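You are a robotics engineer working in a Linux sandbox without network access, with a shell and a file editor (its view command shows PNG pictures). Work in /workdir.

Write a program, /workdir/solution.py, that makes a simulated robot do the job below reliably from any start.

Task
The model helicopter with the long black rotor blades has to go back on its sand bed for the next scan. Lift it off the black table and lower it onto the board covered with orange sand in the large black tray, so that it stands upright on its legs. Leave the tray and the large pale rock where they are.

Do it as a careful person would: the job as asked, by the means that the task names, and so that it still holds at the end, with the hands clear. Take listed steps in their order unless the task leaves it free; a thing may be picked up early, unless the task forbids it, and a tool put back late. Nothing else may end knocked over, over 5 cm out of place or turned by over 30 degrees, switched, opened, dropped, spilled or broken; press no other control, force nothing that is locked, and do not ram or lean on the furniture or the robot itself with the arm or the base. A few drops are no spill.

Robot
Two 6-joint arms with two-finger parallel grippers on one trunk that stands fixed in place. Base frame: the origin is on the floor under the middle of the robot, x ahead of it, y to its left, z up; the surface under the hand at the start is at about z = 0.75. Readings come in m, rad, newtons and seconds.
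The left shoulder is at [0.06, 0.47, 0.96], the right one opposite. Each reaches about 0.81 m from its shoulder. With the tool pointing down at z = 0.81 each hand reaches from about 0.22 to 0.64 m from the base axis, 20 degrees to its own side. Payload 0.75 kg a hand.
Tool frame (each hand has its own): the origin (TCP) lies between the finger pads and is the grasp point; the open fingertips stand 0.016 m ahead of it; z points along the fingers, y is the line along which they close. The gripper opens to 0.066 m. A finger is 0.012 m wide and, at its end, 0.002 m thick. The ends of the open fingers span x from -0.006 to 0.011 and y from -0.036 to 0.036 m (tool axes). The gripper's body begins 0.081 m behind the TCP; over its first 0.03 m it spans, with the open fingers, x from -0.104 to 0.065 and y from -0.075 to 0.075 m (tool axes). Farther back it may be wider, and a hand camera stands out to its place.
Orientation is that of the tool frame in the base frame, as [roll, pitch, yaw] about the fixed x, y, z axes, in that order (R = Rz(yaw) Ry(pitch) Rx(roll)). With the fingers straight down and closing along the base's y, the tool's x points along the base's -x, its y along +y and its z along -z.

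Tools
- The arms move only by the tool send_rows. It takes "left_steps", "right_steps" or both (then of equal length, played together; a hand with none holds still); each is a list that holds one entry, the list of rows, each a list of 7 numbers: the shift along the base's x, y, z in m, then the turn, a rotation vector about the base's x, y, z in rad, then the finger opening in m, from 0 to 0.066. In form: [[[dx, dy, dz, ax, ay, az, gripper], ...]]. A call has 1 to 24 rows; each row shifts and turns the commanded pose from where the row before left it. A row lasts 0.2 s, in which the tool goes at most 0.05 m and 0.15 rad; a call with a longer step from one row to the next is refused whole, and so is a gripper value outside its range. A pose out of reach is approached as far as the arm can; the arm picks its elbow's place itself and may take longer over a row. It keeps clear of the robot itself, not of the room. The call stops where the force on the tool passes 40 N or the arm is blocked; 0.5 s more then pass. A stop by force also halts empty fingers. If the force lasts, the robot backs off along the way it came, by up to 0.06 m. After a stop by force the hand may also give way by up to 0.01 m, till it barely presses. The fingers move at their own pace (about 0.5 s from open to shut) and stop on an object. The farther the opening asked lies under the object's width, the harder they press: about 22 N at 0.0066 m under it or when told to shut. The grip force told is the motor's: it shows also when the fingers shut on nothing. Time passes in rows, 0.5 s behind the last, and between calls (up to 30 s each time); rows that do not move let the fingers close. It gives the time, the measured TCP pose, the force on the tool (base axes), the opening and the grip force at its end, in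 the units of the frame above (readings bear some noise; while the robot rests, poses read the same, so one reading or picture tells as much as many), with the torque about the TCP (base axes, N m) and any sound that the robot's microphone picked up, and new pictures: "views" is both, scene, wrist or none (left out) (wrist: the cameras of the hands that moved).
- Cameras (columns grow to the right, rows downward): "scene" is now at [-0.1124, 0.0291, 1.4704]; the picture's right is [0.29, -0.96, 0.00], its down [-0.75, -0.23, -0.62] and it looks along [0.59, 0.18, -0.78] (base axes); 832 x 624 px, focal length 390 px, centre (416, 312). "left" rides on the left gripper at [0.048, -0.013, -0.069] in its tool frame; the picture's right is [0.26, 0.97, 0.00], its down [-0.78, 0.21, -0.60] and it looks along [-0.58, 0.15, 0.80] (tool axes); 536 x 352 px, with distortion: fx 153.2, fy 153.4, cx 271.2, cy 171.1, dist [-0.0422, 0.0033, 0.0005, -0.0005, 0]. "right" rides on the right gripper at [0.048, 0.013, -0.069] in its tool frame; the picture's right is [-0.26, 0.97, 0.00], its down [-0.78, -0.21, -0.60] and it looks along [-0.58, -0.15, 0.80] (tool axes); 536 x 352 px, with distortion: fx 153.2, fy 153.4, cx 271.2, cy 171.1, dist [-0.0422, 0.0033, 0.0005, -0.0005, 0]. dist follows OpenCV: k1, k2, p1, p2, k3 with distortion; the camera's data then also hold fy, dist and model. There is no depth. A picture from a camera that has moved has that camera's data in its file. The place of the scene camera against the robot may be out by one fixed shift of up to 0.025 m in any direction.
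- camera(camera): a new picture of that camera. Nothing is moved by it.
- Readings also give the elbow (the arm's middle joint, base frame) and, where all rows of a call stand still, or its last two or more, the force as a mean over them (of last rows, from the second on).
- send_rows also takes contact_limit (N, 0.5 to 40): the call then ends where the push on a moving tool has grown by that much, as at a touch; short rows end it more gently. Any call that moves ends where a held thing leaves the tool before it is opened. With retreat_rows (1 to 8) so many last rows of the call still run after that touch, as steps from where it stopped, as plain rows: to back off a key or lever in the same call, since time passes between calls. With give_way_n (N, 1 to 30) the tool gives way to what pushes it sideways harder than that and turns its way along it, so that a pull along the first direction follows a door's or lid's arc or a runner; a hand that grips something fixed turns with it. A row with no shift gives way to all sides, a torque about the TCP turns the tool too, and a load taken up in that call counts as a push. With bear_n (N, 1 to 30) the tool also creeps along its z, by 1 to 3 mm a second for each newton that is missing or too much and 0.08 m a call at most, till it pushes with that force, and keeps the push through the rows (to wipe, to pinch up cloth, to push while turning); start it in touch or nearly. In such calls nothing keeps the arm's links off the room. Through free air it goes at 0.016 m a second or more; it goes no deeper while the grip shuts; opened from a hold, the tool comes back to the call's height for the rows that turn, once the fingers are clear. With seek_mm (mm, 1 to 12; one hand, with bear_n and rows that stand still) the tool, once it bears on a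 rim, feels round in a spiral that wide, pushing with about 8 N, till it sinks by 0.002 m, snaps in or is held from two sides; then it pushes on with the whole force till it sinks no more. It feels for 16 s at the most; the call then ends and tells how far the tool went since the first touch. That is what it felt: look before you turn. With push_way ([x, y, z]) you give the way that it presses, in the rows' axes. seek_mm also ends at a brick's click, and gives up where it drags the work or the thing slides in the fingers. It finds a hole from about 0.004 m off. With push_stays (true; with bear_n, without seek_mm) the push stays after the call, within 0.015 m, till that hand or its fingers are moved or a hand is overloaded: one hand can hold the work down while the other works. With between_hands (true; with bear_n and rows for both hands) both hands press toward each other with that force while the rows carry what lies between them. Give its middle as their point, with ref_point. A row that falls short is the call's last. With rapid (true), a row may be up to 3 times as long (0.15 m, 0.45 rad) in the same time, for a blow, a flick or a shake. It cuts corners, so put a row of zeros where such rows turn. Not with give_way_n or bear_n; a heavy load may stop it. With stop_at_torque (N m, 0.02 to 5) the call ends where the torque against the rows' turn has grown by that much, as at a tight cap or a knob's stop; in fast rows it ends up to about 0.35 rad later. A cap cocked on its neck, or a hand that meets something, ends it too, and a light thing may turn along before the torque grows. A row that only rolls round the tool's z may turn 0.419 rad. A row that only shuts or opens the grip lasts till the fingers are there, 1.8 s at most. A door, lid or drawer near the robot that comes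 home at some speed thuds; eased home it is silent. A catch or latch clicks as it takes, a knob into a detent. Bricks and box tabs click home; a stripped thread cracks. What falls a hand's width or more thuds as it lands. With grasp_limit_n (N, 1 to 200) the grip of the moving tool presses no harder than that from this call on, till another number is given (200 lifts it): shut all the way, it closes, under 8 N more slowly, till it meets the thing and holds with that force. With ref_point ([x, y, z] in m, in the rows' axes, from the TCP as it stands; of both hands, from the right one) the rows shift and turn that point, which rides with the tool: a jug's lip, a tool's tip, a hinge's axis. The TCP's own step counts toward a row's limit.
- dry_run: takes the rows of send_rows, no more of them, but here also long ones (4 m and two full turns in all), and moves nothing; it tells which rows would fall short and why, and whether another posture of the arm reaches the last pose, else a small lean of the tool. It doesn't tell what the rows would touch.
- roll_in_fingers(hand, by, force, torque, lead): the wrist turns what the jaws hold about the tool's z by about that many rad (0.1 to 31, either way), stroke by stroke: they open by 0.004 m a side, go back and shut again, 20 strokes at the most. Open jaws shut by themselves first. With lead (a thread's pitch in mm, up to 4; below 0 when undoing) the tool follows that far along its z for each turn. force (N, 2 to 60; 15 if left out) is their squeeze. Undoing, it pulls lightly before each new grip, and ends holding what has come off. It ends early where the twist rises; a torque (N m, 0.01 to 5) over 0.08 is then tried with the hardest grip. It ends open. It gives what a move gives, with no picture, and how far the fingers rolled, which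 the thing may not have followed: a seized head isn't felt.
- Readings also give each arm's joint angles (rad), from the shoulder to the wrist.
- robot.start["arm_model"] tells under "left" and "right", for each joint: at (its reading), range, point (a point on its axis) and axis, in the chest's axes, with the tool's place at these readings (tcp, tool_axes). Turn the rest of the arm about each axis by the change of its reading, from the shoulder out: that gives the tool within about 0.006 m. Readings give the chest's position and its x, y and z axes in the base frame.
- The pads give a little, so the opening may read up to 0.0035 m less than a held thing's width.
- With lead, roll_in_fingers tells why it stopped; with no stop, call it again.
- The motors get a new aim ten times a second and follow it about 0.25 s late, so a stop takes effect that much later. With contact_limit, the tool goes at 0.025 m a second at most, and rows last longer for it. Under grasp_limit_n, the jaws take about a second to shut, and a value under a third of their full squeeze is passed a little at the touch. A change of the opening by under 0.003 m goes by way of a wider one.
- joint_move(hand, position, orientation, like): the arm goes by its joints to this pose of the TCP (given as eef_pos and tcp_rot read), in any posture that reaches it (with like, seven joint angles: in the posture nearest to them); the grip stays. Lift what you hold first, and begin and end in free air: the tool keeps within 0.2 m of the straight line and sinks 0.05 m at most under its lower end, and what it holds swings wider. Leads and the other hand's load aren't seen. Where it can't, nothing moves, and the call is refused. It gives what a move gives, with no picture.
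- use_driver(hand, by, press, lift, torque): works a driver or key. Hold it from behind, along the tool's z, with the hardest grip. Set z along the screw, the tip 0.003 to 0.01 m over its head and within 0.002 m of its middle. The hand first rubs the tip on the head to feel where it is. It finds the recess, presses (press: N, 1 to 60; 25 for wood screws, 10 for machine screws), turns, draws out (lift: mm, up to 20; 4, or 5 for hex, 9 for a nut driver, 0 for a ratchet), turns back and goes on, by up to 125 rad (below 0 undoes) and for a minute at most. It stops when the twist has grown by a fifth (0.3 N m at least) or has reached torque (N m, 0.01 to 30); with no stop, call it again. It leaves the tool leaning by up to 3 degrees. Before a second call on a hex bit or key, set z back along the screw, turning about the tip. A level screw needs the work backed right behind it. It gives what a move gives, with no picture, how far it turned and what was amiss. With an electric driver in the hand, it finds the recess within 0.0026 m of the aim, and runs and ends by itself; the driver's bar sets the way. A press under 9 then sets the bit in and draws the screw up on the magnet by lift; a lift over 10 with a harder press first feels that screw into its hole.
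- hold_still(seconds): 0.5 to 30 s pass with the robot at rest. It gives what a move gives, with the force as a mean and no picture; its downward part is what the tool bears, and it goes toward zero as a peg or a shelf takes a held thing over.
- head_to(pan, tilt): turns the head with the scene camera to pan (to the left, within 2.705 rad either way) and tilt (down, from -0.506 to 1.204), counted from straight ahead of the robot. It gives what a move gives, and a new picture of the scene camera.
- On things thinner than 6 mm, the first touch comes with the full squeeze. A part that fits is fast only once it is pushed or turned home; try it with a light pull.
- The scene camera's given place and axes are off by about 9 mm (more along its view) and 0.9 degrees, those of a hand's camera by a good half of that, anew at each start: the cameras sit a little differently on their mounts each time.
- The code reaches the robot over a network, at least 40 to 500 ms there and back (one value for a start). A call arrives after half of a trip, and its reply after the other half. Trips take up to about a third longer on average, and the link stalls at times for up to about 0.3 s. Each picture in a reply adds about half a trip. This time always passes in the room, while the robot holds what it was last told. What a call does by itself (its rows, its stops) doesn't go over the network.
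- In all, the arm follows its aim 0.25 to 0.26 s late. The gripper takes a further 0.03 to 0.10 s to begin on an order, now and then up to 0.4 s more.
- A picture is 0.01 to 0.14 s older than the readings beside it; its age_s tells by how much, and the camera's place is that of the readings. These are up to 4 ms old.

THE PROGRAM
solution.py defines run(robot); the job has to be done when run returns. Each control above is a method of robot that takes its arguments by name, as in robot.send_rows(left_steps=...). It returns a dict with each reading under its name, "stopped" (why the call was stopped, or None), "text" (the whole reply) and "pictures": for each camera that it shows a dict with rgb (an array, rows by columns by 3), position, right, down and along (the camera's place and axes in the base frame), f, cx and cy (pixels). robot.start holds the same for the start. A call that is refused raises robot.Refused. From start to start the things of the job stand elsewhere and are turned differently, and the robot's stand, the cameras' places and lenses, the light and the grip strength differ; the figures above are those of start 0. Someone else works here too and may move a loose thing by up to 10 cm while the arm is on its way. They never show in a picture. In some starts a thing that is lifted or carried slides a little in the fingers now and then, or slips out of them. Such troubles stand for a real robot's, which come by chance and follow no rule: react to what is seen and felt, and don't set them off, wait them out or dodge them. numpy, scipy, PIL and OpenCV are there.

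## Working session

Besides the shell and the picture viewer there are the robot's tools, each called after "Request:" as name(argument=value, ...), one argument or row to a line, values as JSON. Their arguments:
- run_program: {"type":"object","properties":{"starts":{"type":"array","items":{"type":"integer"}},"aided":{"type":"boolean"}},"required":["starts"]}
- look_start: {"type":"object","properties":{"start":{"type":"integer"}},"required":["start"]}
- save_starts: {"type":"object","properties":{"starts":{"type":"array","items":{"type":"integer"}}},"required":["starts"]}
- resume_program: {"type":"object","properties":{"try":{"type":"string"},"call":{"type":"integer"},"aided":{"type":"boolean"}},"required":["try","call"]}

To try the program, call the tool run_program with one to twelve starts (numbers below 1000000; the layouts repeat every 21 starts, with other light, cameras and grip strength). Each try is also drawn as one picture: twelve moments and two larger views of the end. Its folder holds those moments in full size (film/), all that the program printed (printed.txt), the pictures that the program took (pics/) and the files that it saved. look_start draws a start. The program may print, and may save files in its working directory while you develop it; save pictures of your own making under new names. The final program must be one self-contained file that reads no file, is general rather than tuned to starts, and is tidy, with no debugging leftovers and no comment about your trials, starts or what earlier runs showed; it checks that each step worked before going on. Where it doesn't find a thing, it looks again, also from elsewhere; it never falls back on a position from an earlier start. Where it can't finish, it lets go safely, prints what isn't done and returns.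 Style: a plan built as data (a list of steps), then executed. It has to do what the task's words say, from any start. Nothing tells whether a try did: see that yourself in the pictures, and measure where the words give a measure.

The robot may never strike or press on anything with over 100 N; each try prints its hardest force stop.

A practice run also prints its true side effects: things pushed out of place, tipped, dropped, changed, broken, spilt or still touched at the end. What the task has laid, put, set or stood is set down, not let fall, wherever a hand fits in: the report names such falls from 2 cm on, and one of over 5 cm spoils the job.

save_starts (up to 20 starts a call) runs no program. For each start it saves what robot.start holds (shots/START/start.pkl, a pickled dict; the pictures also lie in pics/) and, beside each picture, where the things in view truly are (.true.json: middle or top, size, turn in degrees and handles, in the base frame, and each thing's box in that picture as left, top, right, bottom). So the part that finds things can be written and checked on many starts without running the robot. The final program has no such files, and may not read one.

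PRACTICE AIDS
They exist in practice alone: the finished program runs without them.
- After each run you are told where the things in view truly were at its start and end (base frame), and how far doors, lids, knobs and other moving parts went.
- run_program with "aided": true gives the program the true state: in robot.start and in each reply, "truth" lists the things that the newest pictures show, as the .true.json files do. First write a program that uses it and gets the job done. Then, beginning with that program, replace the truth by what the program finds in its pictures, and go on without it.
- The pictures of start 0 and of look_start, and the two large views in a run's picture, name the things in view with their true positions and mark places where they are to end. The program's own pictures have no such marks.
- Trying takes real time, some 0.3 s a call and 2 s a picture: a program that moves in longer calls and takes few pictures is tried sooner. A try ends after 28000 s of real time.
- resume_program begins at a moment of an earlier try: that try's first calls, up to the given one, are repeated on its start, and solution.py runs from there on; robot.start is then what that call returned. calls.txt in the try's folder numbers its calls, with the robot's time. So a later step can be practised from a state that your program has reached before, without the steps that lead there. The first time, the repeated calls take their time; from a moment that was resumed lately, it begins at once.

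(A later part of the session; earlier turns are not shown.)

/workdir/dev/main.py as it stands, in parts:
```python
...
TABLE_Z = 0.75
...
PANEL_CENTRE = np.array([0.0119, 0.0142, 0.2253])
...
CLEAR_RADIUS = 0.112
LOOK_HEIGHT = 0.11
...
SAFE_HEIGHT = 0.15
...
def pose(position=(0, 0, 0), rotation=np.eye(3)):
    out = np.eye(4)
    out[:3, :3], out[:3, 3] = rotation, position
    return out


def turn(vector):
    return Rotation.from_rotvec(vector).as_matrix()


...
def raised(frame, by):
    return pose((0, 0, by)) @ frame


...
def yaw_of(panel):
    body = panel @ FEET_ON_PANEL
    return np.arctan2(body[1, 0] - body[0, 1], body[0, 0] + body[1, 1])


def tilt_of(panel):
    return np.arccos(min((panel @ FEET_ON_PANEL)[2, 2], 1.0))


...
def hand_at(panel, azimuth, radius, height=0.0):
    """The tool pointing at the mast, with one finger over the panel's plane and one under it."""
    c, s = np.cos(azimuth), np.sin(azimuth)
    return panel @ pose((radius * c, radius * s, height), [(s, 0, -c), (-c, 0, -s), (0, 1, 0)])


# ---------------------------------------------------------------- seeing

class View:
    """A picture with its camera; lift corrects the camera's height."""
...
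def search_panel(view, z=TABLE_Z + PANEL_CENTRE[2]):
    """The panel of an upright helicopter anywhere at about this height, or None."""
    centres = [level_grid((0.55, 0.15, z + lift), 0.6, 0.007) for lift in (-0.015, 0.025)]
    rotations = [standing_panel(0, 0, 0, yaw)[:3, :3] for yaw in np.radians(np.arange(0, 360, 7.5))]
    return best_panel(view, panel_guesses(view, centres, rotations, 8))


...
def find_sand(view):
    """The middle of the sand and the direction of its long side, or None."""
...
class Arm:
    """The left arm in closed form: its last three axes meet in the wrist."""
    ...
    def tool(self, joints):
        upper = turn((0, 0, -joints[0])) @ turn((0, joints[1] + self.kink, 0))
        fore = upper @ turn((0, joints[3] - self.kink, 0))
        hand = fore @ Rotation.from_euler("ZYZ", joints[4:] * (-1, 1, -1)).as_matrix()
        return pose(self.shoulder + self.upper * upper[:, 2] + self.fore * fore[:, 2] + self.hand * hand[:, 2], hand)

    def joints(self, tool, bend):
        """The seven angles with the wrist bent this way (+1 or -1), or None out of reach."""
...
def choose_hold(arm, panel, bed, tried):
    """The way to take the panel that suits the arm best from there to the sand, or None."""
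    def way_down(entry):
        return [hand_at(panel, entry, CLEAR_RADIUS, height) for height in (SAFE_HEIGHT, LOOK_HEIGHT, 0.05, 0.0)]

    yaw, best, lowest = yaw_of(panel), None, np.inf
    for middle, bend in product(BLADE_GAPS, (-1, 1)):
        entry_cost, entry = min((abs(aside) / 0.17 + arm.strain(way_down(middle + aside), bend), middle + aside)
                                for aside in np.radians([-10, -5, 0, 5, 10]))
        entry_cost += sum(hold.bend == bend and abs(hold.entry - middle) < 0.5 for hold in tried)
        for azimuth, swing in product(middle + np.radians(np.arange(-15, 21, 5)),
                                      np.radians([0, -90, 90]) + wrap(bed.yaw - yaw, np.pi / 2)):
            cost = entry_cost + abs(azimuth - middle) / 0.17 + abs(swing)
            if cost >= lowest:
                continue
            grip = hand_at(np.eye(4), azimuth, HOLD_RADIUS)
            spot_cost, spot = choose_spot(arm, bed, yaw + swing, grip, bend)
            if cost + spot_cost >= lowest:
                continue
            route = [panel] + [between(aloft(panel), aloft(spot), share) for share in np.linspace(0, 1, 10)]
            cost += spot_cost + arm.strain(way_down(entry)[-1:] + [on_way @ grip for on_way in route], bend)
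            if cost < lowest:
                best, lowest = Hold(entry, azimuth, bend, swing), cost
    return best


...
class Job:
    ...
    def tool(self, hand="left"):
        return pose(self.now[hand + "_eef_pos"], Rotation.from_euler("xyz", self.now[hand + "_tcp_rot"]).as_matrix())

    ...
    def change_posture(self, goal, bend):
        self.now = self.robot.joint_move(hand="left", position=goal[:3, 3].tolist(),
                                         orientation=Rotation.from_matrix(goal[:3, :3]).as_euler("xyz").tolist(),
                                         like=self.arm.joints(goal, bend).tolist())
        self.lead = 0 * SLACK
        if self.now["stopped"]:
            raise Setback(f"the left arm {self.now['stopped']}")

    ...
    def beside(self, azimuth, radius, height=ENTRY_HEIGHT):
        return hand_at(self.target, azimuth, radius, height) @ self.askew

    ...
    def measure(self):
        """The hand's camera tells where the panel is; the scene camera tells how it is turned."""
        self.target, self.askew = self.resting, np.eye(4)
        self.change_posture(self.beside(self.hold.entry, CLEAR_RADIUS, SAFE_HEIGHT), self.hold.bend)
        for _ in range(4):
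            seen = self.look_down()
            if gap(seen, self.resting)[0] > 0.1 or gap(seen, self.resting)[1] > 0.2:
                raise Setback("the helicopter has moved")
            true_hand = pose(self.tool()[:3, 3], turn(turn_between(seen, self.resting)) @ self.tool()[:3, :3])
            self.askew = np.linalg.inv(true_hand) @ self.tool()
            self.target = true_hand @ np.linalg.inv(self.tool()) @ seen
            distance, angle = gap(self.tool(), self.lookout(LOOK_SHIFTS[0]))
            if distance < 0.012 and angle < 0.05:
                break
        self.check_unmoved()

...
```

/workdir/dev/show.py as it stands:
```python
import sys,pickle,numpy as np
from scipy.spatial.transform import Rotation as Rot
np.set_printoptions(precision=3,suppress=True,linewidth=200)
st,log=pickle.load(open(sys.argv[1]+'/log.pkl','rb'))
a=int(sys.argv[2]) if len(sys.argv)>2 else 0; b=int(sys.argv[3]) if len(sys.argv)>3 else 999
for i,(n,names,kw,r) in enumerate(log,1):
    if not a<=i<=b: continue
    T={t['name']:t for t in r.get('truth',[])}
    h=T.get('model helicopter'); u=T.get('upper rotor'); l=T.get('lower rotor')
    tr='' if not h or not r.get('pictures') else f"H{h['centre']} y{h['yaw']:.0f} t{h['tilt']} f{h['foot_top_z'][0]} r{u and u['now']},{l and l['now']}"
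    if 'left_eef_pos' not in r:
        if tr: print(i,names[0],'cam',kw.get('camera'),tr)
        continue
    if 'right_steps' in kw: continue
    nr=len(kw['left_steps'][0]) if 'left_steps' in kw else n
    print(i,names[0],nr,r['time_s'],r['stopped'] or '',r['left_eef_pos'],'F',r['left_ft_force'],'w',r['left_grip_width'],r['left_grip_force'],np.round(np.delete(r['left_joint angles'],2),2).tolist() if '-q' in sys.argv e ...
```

```bash
cd /workdir && cat > dev/t15.py <<'E'
import sys,pickle,glob; sys.path.insert(0,'dev')
from main import *
np.set_printoptions(precision=2,suppress=True,linewidth=200)
st,log=pickle.load(open('runs/013_start8/log.pkl','rb')); arm=Arm(st)
idx=[i for i,e in enumerate(log) if e[1][0]=='find_helicopter']; print([i+1 for i in idx])
def V(i,l=0): p=log[i][3]['pictures']['scene']; return View({**p,'rgb':cv2.imdecode(p['rgb'],1)},l)
P=search_panel(V(idx[0])); el=TABLE_Z+PANEL_CENTRE[2]-P[2,3]; P0=raised(P,el); bed=find_sand(V(idx[0],el))
tried=[choose_hold(arm,P0,bed,[])]
P=search_panel(V(idx[1],el)); print(P[:3,3],np.degrees(yaw_of(P)),np.degrees(tilt_of(P)))
for k in range(5):
    h=choose_hold(arm,P,bed,tried); tried.append(h); T=hand_at(P,h.entry,CLEAR_RADIUS,SAFE_HEIGHT)
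    print(np.degrees([h.entry,h.azimuth,h.swing]),h.bend,T[:3,3],T[:3,2],arm.joints(T,h.bend))
print(arm.limits.T)
for d in sorted(glob.glob('runs/009*')+glob.glob('runs/010*')+glob.glob('runs/013*')):
    st,log=pickle.load(open(d+'/log.pkl','rb'))
    for n,names,kw,r in log:
        if n=='joint_move' and names[0]=='measure': print(d[5:],np.array(kw['position']),np.array(kw['like']))
E
python dev/t15.py; sed -n 45,56p runs/013_start8/calls.txt | cut -c1-200
```

```text
[6, 56, 60, 64, 68, 72, 76, 80, 84, 88, 92]
[0.46 0.08 0.98] 103.36136896794744 5.346443199636988
[ 10.    10.   -14.95] 1 [0.39 0.21 1.11] [ 0.39 -0.9   0.2 ] [ 0.32 -0.07  0.    2.34  2.23  1.19  2.16]
[ 10.    10.   -14.95] -1 [0.39 0.21 1.11] [ 0.39 -0.9   0.2 ] [ 0.32 -0.07  0.    2.34 -0.91 -1.19 -0.98]
[ 10.    10.   -14.95] 1 [0.39 0.21 1.11] [ 0.39 -0.9   0.2 ] [ 0.32 -0.07  0.    2.34  2.23  1.19  2.16]
[ 10.    10.   -14.95] -1 [0.39 0.21 1.11] [ 0.39 -0.9   0.2 ] [ 0.32 -0.07  0.    2.34 -0.91 -1.19 -0.98]
[ 10.    10.   -14.95] 1 [0.39 0.21 1.11] [ 0.39 -0.9   0.2 ] [ 0.32 -0.07  0.    2.34  2.23  1.19  2.16]
[[-3.05 -1.82  0.    0.03 -3.05 -1.83 -3.05]
 [ 3.05  1.22  0.    3.11  3.05  2.2   3.05]]
009_start15 [0.41 0.39 1.11] [-0.29 -0.3   0.    2.46 -1.19 -1.2  -0.78]
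009_start17 [0.39 0.42 1.14] [-0.43  0.02  0.    1.9   1.34  1.87  2.64]
009_start18 [0.4  0.4  1.13] [-0.4  -0.06  0.    2.02  1.44  1.68  2.63]
009_start19 [0.36 0.4  1.13] [-0.47 -0.44  0.    2.37 -1.6  -1.37 -0.24]
010_start105 [0.39 0.38 1.14] [-0.24  0.24  0.    1.6   1.27  2.12  2.84]
010_start212 [0.47 0.37 1.14] [-0.26  0.09  0.    1.81 -1.68 -1.55 -0.24]
010_start319 [0.45 0.35 1.14] [ 0.21 -0.42  0.    2.33 -0.65 -0.29 -0.87]
010_start426 [0.5  0.44 1.14] [-0.4   0.07  0.    1.83 -1.62 -1.39 -0.23]
010_start533 [0.27 0.26 1.11] [ 1.45  0.03  0.    2.15 -1.41  2.    0.71]
010_start640 [0.39 0.45 1.14] [-0.56 -0.06  0.    1.98  1.37  1.77  2.84]
010_start747 [0.42 0.39 1.13] [-0.34 -0.01  0.    1.94  1.42  1.68  2.67]
010_start854 [0.4  0.4  1.11] [-0.37  0.15  0.    1.94  1.47  1.91  2.73]
013_start0 [0.39 0.37 1.14] [-0.2   0.22  0.    1.62  1.27  2.09  2.85]
013_start0 [0.27 0.23 1.14] [ 1.47 -0.49  0.    2.39  1.52 -1.22 -2.87]
013_start10 [0.39 0.42 1.14] [-0.48 -0.21  0.    2.13 -1.7  -1.56 -0.27]
013_start10 [0.52 0.05 1.17] [ 0.51  0.41  0.    1.18 -1.82 -0.83  0.24]
013_start8 [0.3  0.39 1.11] [-0.57 -0.49  0.    2.62 -1.51 -1.65 -0.66]
45 77.7 s send_rows
46 79.7 s send_rows
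47 79.8 s camera
48 81.8 s send_rows
49 83.4 s send_rows
50 85.4 s send_rows
51 87.4 s send_rows
52 89.2 s send_rows
53 91.0 s send_rows
54 95.3 s joint_move
55 96.4 s head_to
56 96.5 s camera
```

```bash
cd /workdir && cat > dev/t16.py <<'E'
import sys,pickle,glob; sys.path.insert(0,'dev')
from main import *
np.set_printoptions(precision=2,suppress=True,linewidth=200)
def ev(arm,q0,q1):
    P=np.array([arm.tool(q0+s*(q1-q0))[:3,3] for s in np.linspace(0,1,40)]); u=P[-1]-P[0]; u/=np.linalg.norm(u)
    return 'sink %.3f off %.3f minx %.2f'%(min(P[0,2],P[-1,2])-P[:,2].min(),np.linalg.norm(np.cross(P-P[0],u),axis=1).max(),P[:,0].min())
for d in sorted(glob.glob('runs/009*')+glob.glob('runs/010*')+glob.glob('runs/013*')):
    st,log=pickle.load(open(d+'/log.pkl','rb')); arm=Arm(st); o=[]
    for n,names,kw,r in log:
        if n=='joint_move': o.append(names[0][:3]+' '+ev(arm,q,np.array(kw['like']))+' t%.1f'%(r['time_s']-t))
        if 'left_joint angles' in r: q=np.array(r['left_joint angles'])
        t=r.get('time_s',t if 't' in dir() else 0)
    print(d[5:],' | '.join(o[:2]))
q=np.array([-0.36,-0.22,0,1.36,0,2.02,-0.36])
print(ev(arm,q,np.array([0.32,-0.07,0,2.34,2.23,1.19,2.16])),ev(arm,q,np.array([0.32,-0.07,0,2.34,-0.91,-1.19,-0.98])))
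E
python dev/t16.py
```

```text
009_start15 mea sink 0.000 off 0.206 minx 0.30 t9.2 | cle sink 0.000 off 0.274 minx 0.30 t4.2
009_start17 mea sink 0.006 off 0.028 minx 0.30 t8.5 | cle sink 0.015 off 0.053 minx 0.30 t3.2
009_start18 mea sink 0.003 off 0.027 minx 0.30 t8.6 | cle sink 0.008 off 0.066 minx 0.30 t3.3
009_start19 mea sink 0.000 off 0.195 minx 0.30 t10.1 | cle sink 0.000 off 0.277 minx 0.30 t4.1
010_start105 mea sink 0.001 off 0.020 minx 0.30 t7.9 | cle sink 0.004 off 0.070 minx 0.30 t3.3
010_start212 mea sink 0.000 off 0.278 minx 0.30 t10.1 | cle sink 0.000 off 0.248 minx 0.30 t3.7
010_start319 mea sink 0.000 off 0.122 minx 0.30 t9.1 | cle sink 0.000 off 0.246 minx 0.30 t3.6
010_start426 mea sink 0.000 off 0.260 minx 0.30 t9.2 | cle sink 0.000 off 0.254 minx 0.30 t3.7
010_start533 mea sink 0.005 off 0.061 minx 0.27 t8.3 | cle sink 0.021 off 0.150 minx 0.30 t2.9
010_start640 mea sink 0.007 off 0.030 minx 0.30 t7.7 | cle sink 0.005 off 0.059 minx 0.30 t3.4
010_start747 mea sink 0.005 off 0.028 minx 0.30 t7.1 | cle sink 0.007 off 0.070 minx 0.30 t3.1
010_start854 mea sink 0.000 off 0.028 minx 0.30 t7.9 | cle sink 0.014 off 0.049 minx 0.30 t3.2
013_start0 mea sink 0.003 off 0.022 minx 0.30 t7.7 | cle sink 0.023 off 0.032 minx 0.30 t3.5
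013_start10 mea sink 0.000 off 0.248 minx 0.30 t9.6 | cle sink 0.000 off 0.279 minx 0.30 t4.3
013_start8 mea sink 0.000 off 0.164 minx 0.30 t8.9 | cle sink 0.000 off 0.252 minx 0.30 t4.3
sink 0.000 off 0.037 minx 0.30 sink 0.000 off 0.227 minx 0.30
```

```bash
cd /workdir && cat >> dev/t15.py <<'E'
st,log=pickle.load(open('runs/013_start8/log.pkl','rb'))
print('POSE',repr(T.round(4).tolist()),arm.joints(T,1).round(3).tolist(),arm.joints(T,-1).round(3).tolist())
E
python dev/t15.py | grep POSE > /tmp/p.txt; cat /tmp/p.txt; python - <<'E'
import ast,re
t=open('/tmp/p.txt').read()[5:]
m=re.match(r'(\[\[.*\]\]) (\[.*?\]) (\[.*?\])',t)
open('/workdir/solution.py','w').write(f'''
import numpy as np
from scipy.spatial.transform import Rotation
def run(robot):
    T=np.array({m[1]}); Q=[{m[2]},{m[3]}]
    e=Rotation.from_matrix(T[:3,:3]).as_euler('xyz').tolist()
    for name,d,q in [('as asked',(0,0,0),Q[0]),('as asked, other bend',(0,0,0),Q[1]),('no like',(0,0,0),None),('3 up',(0,0,.03),Q[0]),('6 up',(0,0,.06),Q[0]),('10 up',(0,0,.1),Q[0]),('left',(0.03,.15,.06),Q[0])]:
        try:
            r=robot.joint_move(hand='left',position=(T[:3,3]+d).tolist(),orientation=e,**(dict(like=q) if q else dict()))
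            print(name,'ok',r['left_eef_pos'],r['left_joint angles']); break
        except robot.Refused as x: print(name,x)
''')
E
```

```text
POSE [[0.9107, -0.1454, 0.3866, 0.3931], [0.4067, 0.1519, -0.9009, 0.2059], [0.0723, 0.9776, 0.1975, 1.1095], [0.0, 0.0, 0.0, 1.0]] [0.317, -0.065, 0.0, 2.335, 2.229, 1.193, 2.163] [0.317, -0.065, 0.0, 2.335, -0.913, -1.193, -0.979]
```

Request:
resume_program(
  try="013_start8",
  call=55,
  aided=true,
)

```text
start 8: the program ran to its end; ended at 97 s after 7 calls; force stops 0; side effects: none; picture: runs/014_start8/film.png
truly, at the start (base frame, m): model helicopter middle [0.407, 0.321, 0.869], turned 122.0 degrees; sandy wooden board top [0.557, -0.094, 0.767], turned -91.0 degrees; upper rotor middle [0.396, 0.322, 0.927], turned to 0.0 degrees (shut 0.0, open 360.0); lower rotor middle [0.401, 0.322, 0.897], turned to -0.0 degrees (shut 0.0, open 360.0); lens flap middle [0.299, -0.341, 0.9], turned to 170.0 degrees (shut 0.0, open 170.0); tape strip middle [0.279, 0.025, 0.75], turned -90.0 degrees; tape strip middle [0.363, 0.117, 0.75], turned 0.0 degrees; wooden board middle [0.557, -0.094, 0.768], turned -91.0 degrees; black tray middle [0.557, -0.094, 0.772], turned -91.0 degrees; zoom ring middle [0.308, -0.39, 0.8], turned to 0.0 degrees (shut 0.0, open 70.0); shutter button middle [0.35, -0.425, 0.839], slid to -0.0 (shut 0.0, open 0.002); battery lid middle [0.383, -0.43, 0.827], turned to -0.0 degrees (shut 0.0, open 110.0); battery lid latch middle [0.404, -0.419, 0.806], slid to 0.0 (shut 0.0, open 0.014); camera middle [0.326, -0.412, 0.804], turned -170.0 degrees; camera power switch middle [0.358, -0.46, 0.843], slid to 0.0 (shut 0.0, open 0.01); mode dial middle [0.28, -0.462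, 0.844], turned to 0.0 degrees (shut 0.0, open 120.0)
truly, at the end (base frame, m): model helicopter middle [0.49, 0.097, 0.881], turned 105.0 degrees; sandy wooden board top [0.557, -0.094, 0.767], turned -91.0 degrees; lens flap middle [0.299, -0.341, 0.9], turned to 170.0 degrees (shut 0.0, open 170.0); mode dial middle [0.28, -0.462, 0.844], turned to 0.0 degrees (shut 0.0, open 120.0); camera power switch middle [0.358, -0.46, 0.843], slid to 0.0 (shut 0.0, open 0.01); shutter button middle [0.35, -0.425, 0.839], slid to -0.0 (shut 0.0, open 0.002); battery lid middle [0.383, -0.43, 0.827], turned to -0.0 degrees (shut 0.0, open 110.0); camera middle [0.326, -0.412, 0.804], turned -170.0 degrees; zoom ring middle [0.308, -0.39, 0.8], turned to 0.0 degrees (shut 0.0, open 70.0)
truly, parts that move: upper rotor turns from 0 (shut) to 360 (open) degrees: 0 at the start, -1.4 to 0.1 on the way, -1.3 at the end; lower rotor turns from 0 (shut) to 360 (open) degrees: -0 at the start, -0 to 1.6 on the way, 1.6 at the end; lens flap turns from 0 (shut) to 170 (open) degrees: 170 at the start, 170 to 170 on the way, 170 at the end; zoom ring turns from 0 (shut) to 70 (open) degrees: 0 at the start, 0 to 0 on the way, 0 at the end; shutter button slides from 0 (shut) to 2 (open) mm: -0 at the start, -0 to -0 on the way, -0 at the end; battery lid turns from 0 (shut) to 110 (open) degrees: -0 at the start, -0 to -0 on the way, -0 at the end; battery lid latch slides from 0 (shut) to 14 (open) mm: 0 at the start, 0 to 0 on the way, 0 at the end; camera power switch slides from 0 (shut) to 10 (open) mm: 0 at the start, 0 to 0 on the way, 0 at the end
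as asked it found no way there; nothing moved
as asked, other bend it found no way there; nothing moved
no like it found no way there; nothing moved
3 up it found no way there; nothing moved
6 up it found no way there; nothing moved
10 up it found no way there; nothing moved
left it found no way there; nothing moved
```

```bash
cd /workdir && python dev/show.py runs/013_start8 1 8 -q | cut -c1-170;  python dev/show.py runs/013_start8 48 60 -q | cut -c1-170; python - <<'E'
import pickle
st,log=pickle.load(open('/workdir/runs/013_start8/log.pkl','rb'))
for i in (4,54): print({k:v for k,v in log[i][3].items() if k.startswith('right') or 'elbow' in k})
print(log[53][3]['text'][:600])
E
```

```text
1 withdraw 6 1.8  [0.437, 0.3558, 1.107] F [-19.1, 5.0, -12.9] w 0.0381 0.1 [0.3, 0.15, 1.23, 0.0, 1.78, 0.29] 
4 clear_view 12 10.4  [0.2997, 0.5612, 1.2057] F [0.5, -1.0, -10.8] w 0.0381 0.1 [-0.37, -0.23, 1.32, 0.01, 2.05, -0.37] 
5 clear_view head_to 11.5  [0.2995, 0.5613, 1.2061] F [1.6, -0.5, -8.7] w 0.0381 0.0 [-0.37, -0.23, 1.31, 0.01, 2.05, -0.37] H[0.407, 0.321, 0.869] y122 t0 f0.75 r0.0,-0.
6 find_helicopter cam scene H[0.407, 0.321, 0.869] y122 t0 f0.75 r0.0,-0.0
7 find_bed cam scene H[0.407, 0.321, 0.869] y122 t0 f0.75 r0.0,-0.0
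8 measure joint_move 20.4  [0.3024, 0.388, 1.1126] F [5.8, -1.9, 4.9] w 0.0381 0.0 [-0.56, -0.5, 2.62, -1.5, -1.63, -0.66] 
48 withdraw 4 81.8  [0.4957, 0.1079, 1.0561] F [1.5, -2.3, -0.7] w 0.0299 0.1 [0.42, 0.4, 1.79, -1.03, -1.07, -0.86] 
49 withdraw 5 83.4  [0.4882, 0.1237, 1.0551] F [16.3, -9.1, -4.3] w 0.0299 0.0 [0.39, 0.37, 1.85, -1.05, -1.1, -0.86] 
50 withdraw 7 85.4  [0.4822, 0.156, 1.0549] F [15.3, -7.2, -4.6] w 0.0299 0.0 [0.32, 0.33, 1.92, -1.09, -1.18, -0.87] 
51 withdraw 7 87.4  [0.4711, 0.1894, 1.053] F [16.0, -6.1, -4.4] w 0.0299 0.1 [0.25, 0.28, 2.01, -1.13, -1.24, -0.89] 
52 withdraw 6 89.2  [0.4715, 0.1911, 1.11] F [-1.3, 0.5, -9.7] w 0.0299 0.0 [0.24, 0.17, 1.94, -1.2, -1.18, -0.72] 
53 clear_view 6 91.0  [0.4734, 0.1903, 1.1807] F [-1.8, 0.7, -8.2] w 0.0379 0.0 [0.24, 0.08, 1.8, -1.3, -1.11, -0.48] 
54 clear_view joint_move 95.3  [0.3, 0.5592, 1.1958] F [-10.1, -5.5, -15.5] w 0.0379 0.0 [-0.35, -0.24, 1.36, -0.0, 2.03, -0.37] 
55 clear_view head_to 96.4  [0.2999, 0.5598, 1.1961] F [-10.4, -3.4, -15.8] w 0.0379 0.2 [-0.36, -0.24, 1.36, -0.0, 2.03, -0.36] H[0.491, 0.094, 0.881] y104 t5 f0.75 rNon
56 find_helicopter cam scene H[0.491, 0.094, 0.881] y104 t5 f0.75 rNone,None
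57 find_bed cam scene H[0.491, 0.094, 0.881] y104 t5 f0.75 rNone,None
58 clear_view 2 100.6  [0.3007, 0.5601, 1.202] F [-9.4, -4.9, -16.1] w 0.0379 0.0 [-0.36, -0.23, 1.33, 0.0, 2.04, -0.36] 
59 clear_view head_to 101.7  [0.3005, 0.5603, 1.2025] F [-9.2, -4.7, -15.1] w 0.0379 0.0 [-0.36, -0.23, 1.33, 0.0, 2.04, -0.36] H[0.491, 0.094, 0.881] y104 t5 f0.75 rNone
60 find_helicopter cam scene H[0.491, 0.094, 0.881] y104 t5 f0.75 rNone,None
{'left_elbow': [0.0507, 0.4652, 1.2632], 'right_eef_pos': [0.2772, -0.5223, 1.1528], 'right_tcp_rot': [3.124, 0.005, 3.142], 'right_ft_force': [-1.0, 1.3, -4.9], 'right_wrist_torque': [-0.14, -0.22, -0.04], 'right_grip_width': 0.0377, 'right_grip_force': 0.0, 'right_joint angles': [-0.251, -0.4, 0.0, 1.655, 0.017, 1.887, -0.248], 'right_elbow': [-0.0012, -0.4565, 1.2608]}
{'left_elbow': [0.0453, 0.4644, 1.2692], 'right_eef_pos': [0.2771, -0.5223, 1.1545], 'right_tcp_rot': [3.124, 0.009, 3.141], 'right_ft_force': [-0.8, 0.2, 0.1], 'right_wrist_torque': [-0.03, -0.01, -0.03], 'right_grip_width': 0.0377, 'right_grip_force': 0.0, 'right_joint angles': [-0.253, -0.401, 0.0, 1.651, 0.019, 1.888, -0.25], 'right_elbow': [-0.0009, -0.4557, 1.2589]}
time_s: 95.3
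left_eef_pos: [0.3, 0.5592, 1.1958]
left_tcp_rot: [-3.14, -0.009, 3.131]
left_ft_force: [-10.1, -5.5, -15.5]
left_wrist_torque: [0.21, -0.33, -0.01]
left_grip_width: 0.0379
left_grip_force: 0.0
left_joint angles: [-0.354, -0.237, 0.0, 1.36, -0.003, 2.028, -0.367]
left_elbow: [0.047, 0.4672, 1.2659]
right_eef_pos: [0.2771, -0.5223, 1.1545]
right_tcp_rot: [3.124, 0.009, 3.141]
right_ft_force: [0.1, 0.2, 0.3]
right_wrist_torque: [-0.01, 0.04, -0.02]
right_grip_width: 0.0377
right_grip_force: 0.1
right_joint angles: [-0.253, -0.401, 0.0, 1.651, 0.019, 1.888, -0.25]
right_elbow: [-0.00
```

View /workdir/runs/014_start8/film.png

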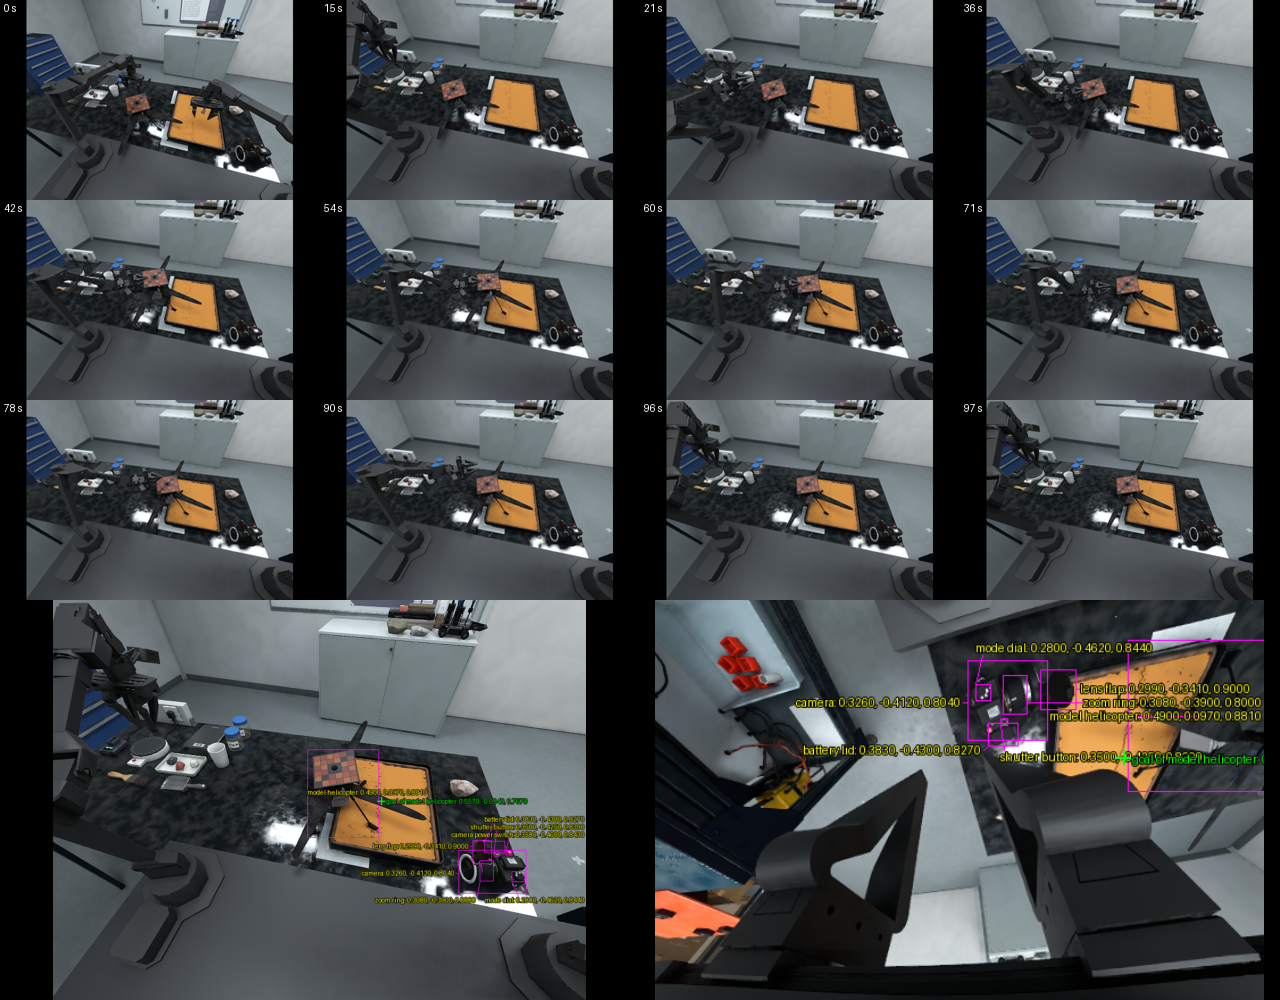

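```bash
cd /workdir && python - <<'E'
s=open('solution.py').read()
a=s.index("    for name,d,q")
s=s[:a]+'''    def jm(name,p,e,q=None):
        try:
            r=robot.joint_move(hand='left',position=list(map(float,p)),orientation=list(map(float,e)),**(dict(like=q) if q else dict()))
            print(name,'ok',r['left_eef_pos'],r['left_joint angles'],r['left_ft_force']); return True
        except robot.Refused as x: print(name,x)
    jm('trivial',(0.31,0.55,1.2),(3.14,0,3.14))
    if jm('target after trivial',T[:3,3],e,Q[0]): return
    r=robot.send_rows(left_steps=[[[0.02,-0.02,-0.005,0,-0.05,0,0.038]]*4]); print(r['left_joint angles'],r['left_ft_force'])
    if jm('target after rows',T[:3,3],e,Q[0]): return
    jm('known good',(0.3024,0.388,1.2),e,Q[1])
    jm('target',T[:3,3],e,Q[1])
'''
open('solution.py','w').write(s)
E
```

```text
(no output)
```

Request:
resume_program(
  try="013_start8",
  call=55,
  aided=true,
)

```text
start 8: the program ran to its end; ended at 99 s after 6 calls; force stops 0; side effects: none; picture: runs/015_start8/film.png
truly, at the start (base frame, m): model helicopter middle [0.407, 0.321, 0.869], turned 122.0 degrees; sandy wooden board top [0.557, -0.094, 0.767], turned -91.0 degrees; upper rotor middle [0.396, 0.322, 0.927], turned to 0.0 degrees (shut 0.0, open 360.0); lower rotor middle [0.401, 0.322, 0.897], turned to -0.0 degrees (shut 0.0, open 360.0); lens flap middle [0.299, -0.341, 0.9], turned to 170.0 degrees (shut 0.0, open 170.0); tape strip middle [0.279, 0.025, 0.75], turned -90.0 degrees; tape strip middle [0.363, 0.117, 0.75], turned 0.0 degrees; wooden board middle [0.557, -0.094, 0.768], turned -91.0 degrees; black tray middle [0.557, -0.094, 0.772], turned -91.0 degrees; zoom ring middle [0.308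, -0.39, 0.8], turned to 0.0 degrees (shut 0.0, open 70.0); shutter button middle [0.35, -0.425, 0.839], slid to -0.0 (shut 0.0, open 0.002); battery lid middle [0.383, -0.43, 0.827], turned to -0.0 degrees (shut 0.0, open 110.0); battery lid latch middle [0.404, -0.419, 0.806], slid to 0.0 (shut 0.0, open 0.014); camera middle [0.326, -0.412, 0.804], turned -170.0 degrees; camera power switch middle [0.358, -0.46, 0.843], slid to 0.0 (shut 0.0, open 0.01); mode dial middle [0.28, -0.462, 0.844], turned to 0.0 degrees (shut 0.0, open 120.0)
truly, at the end (base frame, m): model helicopter middle [0.49, 0.097, 0.881], turned 105.0 degrees; sandy wooden board top [0.557, -0.094, 0.767], turned -91.0 degrees; lens flap middle [0.299, -0.341, 0.9], turned to 170.0 degrees (shut 0.0, open 170.0); mode dial middle [0.28, -0.462, 0.844], turned to 0.0 degrees (shut 0.0, open 120.0); camera power switch middle [0.358, -0.46, 0.843], slid to 0.0 (shut 0.0, open 0.01); shutter button middle [0.35, -0.425, 0.839], slid to -0.0 (shut 0.0, open 0.002); battery lid middle [0.383, -0.43, 0.827], turned to -0.0 degrees (shut 0.0, open 110.0); camera middle [0.326, -0.412, 0.804], turned -170.0 degrees; zoom ring middle [0.308, -0.39, 0.8], turned to 0.0 degrees (shut 0.0, open 70.0); upper rotor middle [0.479, 0.107, 0.938], turned to -1.3 degrees (shut 0.0, open 360.0)
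truly, parts that move: upper rotor turns from 0 (shut) to 360 (open) degrees: 0 at the start, -1.3 to 0 on the way, -1.3 at the end; lower rotor turns from 0 (shut) to 360 (open) degrees: -0 at the start, -0 to -0 on the way, -0 at the end; lens flap turns from 0 (shut) to 170 (open) degrees: 170 at the start, 170 to 170 on the way, 170 at the end; zoom ring turns from 0 (shut) to 70 (open) degrees: 0 at the start, 0 to 0 on the way, 0 at the end; shutter button slides from 0 (shut) to 2 (open) mm: -0 at the start, -0 to -0 on the way, -0 at the end; battery lid turns from 0 (shut) to 110 (open) degrees: -0 at the start, -0 to -0 on the way, -0 at the end; battery lid latch slides from 0 (shut) to 14 (open) mm: 0 at the start, 0 to 0 on the way, 0 at the end; camera power switch slides from 0 (shut) to 10 (open) mm: 0 at the start, 0 to 0 on the way, 0 at the end
trivial ok [0.3086, 0.5512, 1.1965] [-0.314, -0.22, 0.0, 1.34, -0.002, 2.028, -0.314] [-11.7, -2.8, -15.7]
target after trivial it found no way there; nothing moved
[-0.005, -0.152, 0.0, 1.347, 0.005, 1.759, -0.007] [-2.8, 0.8, 2.5]
target after rows it found no way there; nothing moved
known good it found no way there; nothing moved
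target it found no way there; nothing moved
```

```bash
cd /workdir && python - <<'E'
s=open('solution.py').read()
a=s.index("    jm('trivial'")
s=s[:a]+'''    ax=np.cross((0,0,1),T[:3,2]); ax/=np.linalg.norm(ax)
    for d in (1,2,3,4,6,8,11,15,20,30,45):
        R=Rotation.from_rotvec(np.radians(d)*ax).as_matrix()@T[:3,:3]
        if jm('up %.1f'%np.degrees(np.arcsin(R[2,2])),T[:3,3],Rotation.from_matrix(R).as_euler('xyz'),Q[1]): break
    jm('then target',T[:3,3],e,Q[1])
'''
open('solution.py','w').write(s)
E
python - <<'E'
import pickle,glob,numpy as np
from scipy.spatial.transform import Rotation as R
o=[]
for d in sorted(glob.glob('/workdir/runs/00[7-9]*')+glob.glob('/workdir/runs/01[0-3]*')):
    st,log=pickle.load(open(d+'/log.pkl','rb'))
    o+=[round(float(np.degrees(np.arcsin(R.from_euler('xyz',kw['orientation']).as_matrix()[2,2]))),1) for n,names,kw,r in log if n=='joint_move' and names[0]=='measure']
print('accepted upward angles',sorted(o))
E
```

```text
accepted upward angles [-10.9, -7.2, -7.2, -7.2, -7.1, -7.0, -6.8, -6.8, -6.7, -6.7, -6.6, -6.2, -6.1, -6.0, -6.0, -5.9, -5.7, -5.7, -5.5, -5.3, -5.3, -5.3, -5.3, -5.2, -5.1, -4.7, -4.6, -3.7, 4.4, 4.7, 4.7, 4.9, 5.1, 5.1, 5.1, 5.1, 5.4, 5.4, 5.5, 5.7, 5.8, 6.4]
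```

Request:
resume_program(
  try="013_start8",
  call=55,
  aided=true,
)

```text
start 8: the program ran to its end; ended at 102 s after 4 calls; force stops 0; side effects: none; picture: runs/016_start8/film.png
truly, at the start (base frame, m): model helicopter middle [0.407, 0.321, 0.869], turned 122.0 degrees; sandy wooden board top [0.557, -0.094, 0.767], turned -91.0 degrees; upper rotor middle [0.396, 0.322, 0.927], turned to 0.0 degrees (shut 0.0, open 360.0); lower rotor middle [0.401, 0.322, 0.897], turned to -0.0 degrees (shut 0.0, open 360.0); lens flap middle [0.299, -0.341, 0.9], turned to 170.0 degrees (shut 0.0, open 170.0); tape strip middle [0.279, 0.025, 0.75], turned -90.0 degrees; tape strip middle [0.363, 0.117, 0.75], turned 0.0 degrees; wooden board middle [0.557, -0.094, 0.768], turned -91.0 degrees; black tray middle [0.557, -0.094, 0.772], turned -91.0 degrees; zoom ring middle [0.308, -0.39, 0.8], turned to 0.0 degrees (shut 0.0, open 70.0); shutter button middle [0.35, -0.425, 0.839], slid to -0.0 (shut 0.0, open 0.002); battery lid middle [0.383, -0.43, 0.827], turned to -0.0 degrees (shut 0.0, open 110.0); battery lid latch middle [0.404, -0.419, 0.806], slid to 0.0 (shut 0.0, open 0.014); camera middle [0.326, -0.412, 0.804], turned -170.0 degrees; camera power switch middle [0.358, -0.46, 0.843], slid to 0.0 (shut 0.0, open 0.01); mode dial middle [0.28, -0.462, 0.844], turned to 0.0 degrees (shut 0.0, open 120.0)
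truly, at the end (base frame, m): model helicopter middle [0.49, 0.097, 0.881], turned 105.0 degrees; sandy wooden board top [0.557, -0.094, 0.767], turned -91.0 degrees; upper rotor middle [0.479, 0.107, 0.938], turned to -1.3 degrees (shut 0.0, open 360.0); lower rotor middle [0.484, 0.102, 0.907], turned to 1.6 degrees (shut 0.0, open 360.0); rotor switch middle [0.466, 0.086, 0.881], slid to 0.0 (shut 0.0, open 0.012); lens flap middle [0.299, -0.341, 0.9], turned to 170.0 degrees (shut 0.0, open 170.0); mode dial middle [0.28, -0.462, 0.844], turned to 0.0 degrees (shut 0.0, open 120.0); camera power switch middle [0.358, -0.46, 0.843], slid to 0.0 (shut 0.0, open 0.01); shutter button middle [0.35, -0.425, 0.839], slid to -0.0 (shut 0.0, open 0.002); battery lid middle [0.383, -0.43, 0.827], turned to -0.0 degrees (shut 0.0, open 110.0); tape strip middle [0.363, 0.117, 0.75], turned 0.0 degrees; camera middle [0.326, -0.412, 0.804], turned -170.0 degrees; zoom ring middle [0.308, -0.39, 0.8], turned to 0.0 degrees (shut 0.0, open 70.0); tape strip middle [0.279, 0.025, 0.75], turned -90.0 degrees
truly, parts that move: upper rotor turns from 0 (shut) to 360 (open) degrees: 0 at the start, -1.3 to 0 on the way, -1.3 at the end; lower rotor turns from 0 (shut) to 360 (open) degrees: -0 at the start, -0 to 1.6 on the way, 1.6 at the end; lens flap turns from 0 (shut) to 170 (open) degrees: 170 at the start, 170 to 170 on the way, 170 at the end; zoom ring turns from 0 (shut) to 70 (open) degrees: 0 at the start, 0 to 0 on the way, 0 at the end; shutter button slides from 0 (shut) to 2 (open) mm: -0 at the start, -0 to -0 on the way, -0 at the end; battery lid turns from 0 (shut) to 110 (open) degrees: -0 at the start, -0 to -0 on the way, -0 at the end; battery lid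 latch slides from 0 (shut) to 14 (open) mm: 0 at the start, 0 to 0 on the way, 0 at the end; camera power switch slides from 0 (shut) to 10 (open) mm: 0 at the start, 0 to 0 on the way, 0 at the end
up 10.4 it found no way there; nothing moved
up 9.4 it found no way there; nothing moved
up 8.4 ok [0.3952, 0.2067, 1.1097] [0.312, -0.094, 0.0, 2.323, -0.962, -1.122, -0.937] [2.2, -1.0, 6.9]
then target ok [0.3943, 0.2065, 1.1086] [0.314, -0.066, 0.0, 2.332, -0.923, -1.185, -0.981] [4.1, 0.5, 7.0]
```

```bash
cd /workdir && python - <<'E'
s=open('dev/main.py').read()
def rep(a,b,n=1):
    global s
    assert s.count(a)==n,(a,s.count(a))
    s=s.replace(a,b)
rep('''# ---------------------------------------------------------------- seeing
''','''def hand_above(panel, azimuth):
    """The tool well over the blades and level, whichever way the panel leans."""
    return hand_at(pose(panel[:3, 3], turn((0, 0, yaw_of(panel)))), azimuth, CLEAR_RADIUS, SAFE_HEIGHT)


# ---------------------------------------------------------------- seeing
''')
rep('''        return [hand_at(panel, entry, CLEAR_RADIUS, height) for height in (SAFE_HEIGHT, LOOK_HEIGHT, 0.05, 0.0)]
''','''        return [hand_above(panel, entry)] + [hand_at(panel, entry, CLEAR_RADIUS, z) for z in (LOOK_HEIGHT, 0.05, 0.0)]
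''')
rep("self.change_posture(self.beside(self.hold.entry, CLEAR_RADIUS, SAFE_HEIGHT), self.hold.bend)","self.change_posture(hand_above(self.resting, self.hold.entry), self.hold.bend)")
rep("entry_cost += sum(hold.bend","entry_cost += 2 * sum(hold.bend")
open('dev/main.py','w').write(s)
E
cat dev/t9.py; python dev/t6.py 2>&1 | cut -c1-150
```

```text
import sys,time; sys.path.insert(0,'dev')
from main import *
import pickle,json,os
from multiprocessing import Pool
st=pickle.load(open('shots/0/start.pkl','rb')); A=Arm(st)
L=[]
for s in sorted(int(x) for x in os.listdir('shots') if os.path.exists(f'shots/{x}/start.pkl')):
    T={t['name']:t for c in ('left','right','scene') for t in json.load(open(f'shots/{s}/pics/000_{c}.true.json'))['things']}
    L.append((s,T['model helicopter'],T['sandy wooden board']['top'][:2]))
def f(i):
    r=np.random.default_rng(i); s,h,b=L[i%len(L)]; a=r.uniform(0,6.28); d=r.uniform(0.03,0.11)
    xy=np.array(h['centre'][:2])+d*np.array([np.cos(a),np.sin(a)]); yaw=h['yaw']+r.uniform(-20,20)
    P=standing_panel(*xy,0.75,np.radians(yaw)); B=Bed(np.array(b)+r.normal(0,.012,2),np.radians(-1))
    H=choose_hold(A,P,B,[])
    if H is None: return (s,xy.round(2),round(yaw),None)
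    g=hand_at(np.eye(4),H.azimuth,HOLD_RADIUS); c,S=choose_spot(A,B,yaw_of(P)+H.swing,g,H.bend)
    return (s,xy.round(2),round(yaw),(feet_of(S).mean(0)[0]-B.centre[0]).round(3))
with Pool(4) as p: R=p.map(f,range(340))
print([r for r in R if r[3] is None]); import collections; print(collections.Counter(r[3] for r in R))
[ 0.3  0.2  0.   1.1 -1.  -0.6  0.4]
0 0.3 entry 0 az -5 base -137 1 swing -49 off [-0.03   0.011] skew -3 d 0.571 rho 0.422 [ 1.298  0.614  0.     1.797 -1.193  2.004  0.792]
2 1.2 entry 280 az 295 base -154 -1 swing -92 off [-0.015  0.   ] skew 0 d 0.555 rho 0.270 [ 1.03   0.133  0.     2.402  1.336 -1.303 -2.269]
4 0.8 entry 190 az 200 base 168 -1 swing -59 off [-0.03   0.011] skew 3 d 0.559 rho 0.212 [ 0.276 -0.029  0.     2.605 -0.143 -0.902 -1.404]
5 0.2 entry 10 az 10 base 126 1 swing -27 off [0. 0.] skew 0 d 0.546 rho 0.296 [-0.432  0.394  0.     2.314  1.789  1.588  1.906]
6 0.6 entry 190 az 205 base 137 -1 swing -23 off [0. 0.] skew 0 d 0.551 rho 0.365 [-0.451  0.338  0.     2.031 -1.572 -1.423 -0.703]
7 0.7 entry 270 az 280 base 169 -1 swing -70 off [ 0. -0.] skew 0 d 0.536 rho 0.184 [-0.134 -0.106  0.     2.7   -0.6   -0.993 -1.361]
8 0.7 entry 0 az 5 base 127 1 swing -33 off [0. 0.] skew 0 d 0.562 rho 0.203 [-0.619  0.236  0.     2.653  1.53   1.674  1.717]
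9 0.6 entry 10 az 20 base 127 1 swing -18 off [0. 0.] skew 0 d 0.560 rho 0.348 [-0.405  0.482  0.     2.113  1.678  1.63   2.027]
10 0.8 entry 190 az 210 base 126 1 swing -7 off [0. 0.] skew 0 d 0.511 rho 0.359 [-0.562  0.323  0.     2.058  1.287  1.688  2.39 ]
11 0.7 entry 280 az 290 base 110 1 swing -1 off [ 0. -0.] skew 0 d 0.548 rho 0.388 [-0.338  0.404  0.     1.939  1.396  1.621  2.25 ]
12 0.6 entry 280 az 280 base 101 1 swing -2 off [0. 0.] skew 0 d 0.526 rho 0.362 [-0.347  0.345  0.     2.046  1.4    1.607  2.205]
13 0.2 entry 290 az 285 base 82 1 swing 22 off [ 0. -0.] skew 0 d 0.521 rho 0.372 [-0.525  0.381  0.     2.01   1.084  1.895  2.099]
14 0.3 entry 110 az 105 base 86 1 swing 18 off [0. 0.] skew 0 d 0.550 rho 0.380 [-0.382  0.51   0.     1.984  1.32   1.842  2.318]
15 0.2 entry 10 az 10 base 142 -1 swing -43 off [0. 0.] skew 0 d 0.546 rho 0.242 [-0.235  0.312  0.     2.515 -0.901 -1.482 -1.414]
17 0.6 entry 280 az 285 base 99 1 swing 5 off [ 0. -0.] skew 0 d 0.521 rho 0.376 [-0.469  0.377  0.     1.988  1.221  1.776  2.186]
18 0.5 entry 280 az 285 base 109 1 swing -5 off [ 0. -0.] skew 0 d 0.521 rho 0.326 [-0.416  0.262  0.     2.189  1.385  1.607  2.143]
19 0.9 entry 180 az 190 base 138 -1 swing -39 off [-0.015  0.01 ] skew 3 d 0.560 rho 0.214 [-0.475 -0.     0.     2.6   -1.46  -1.4   -0.923]
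```

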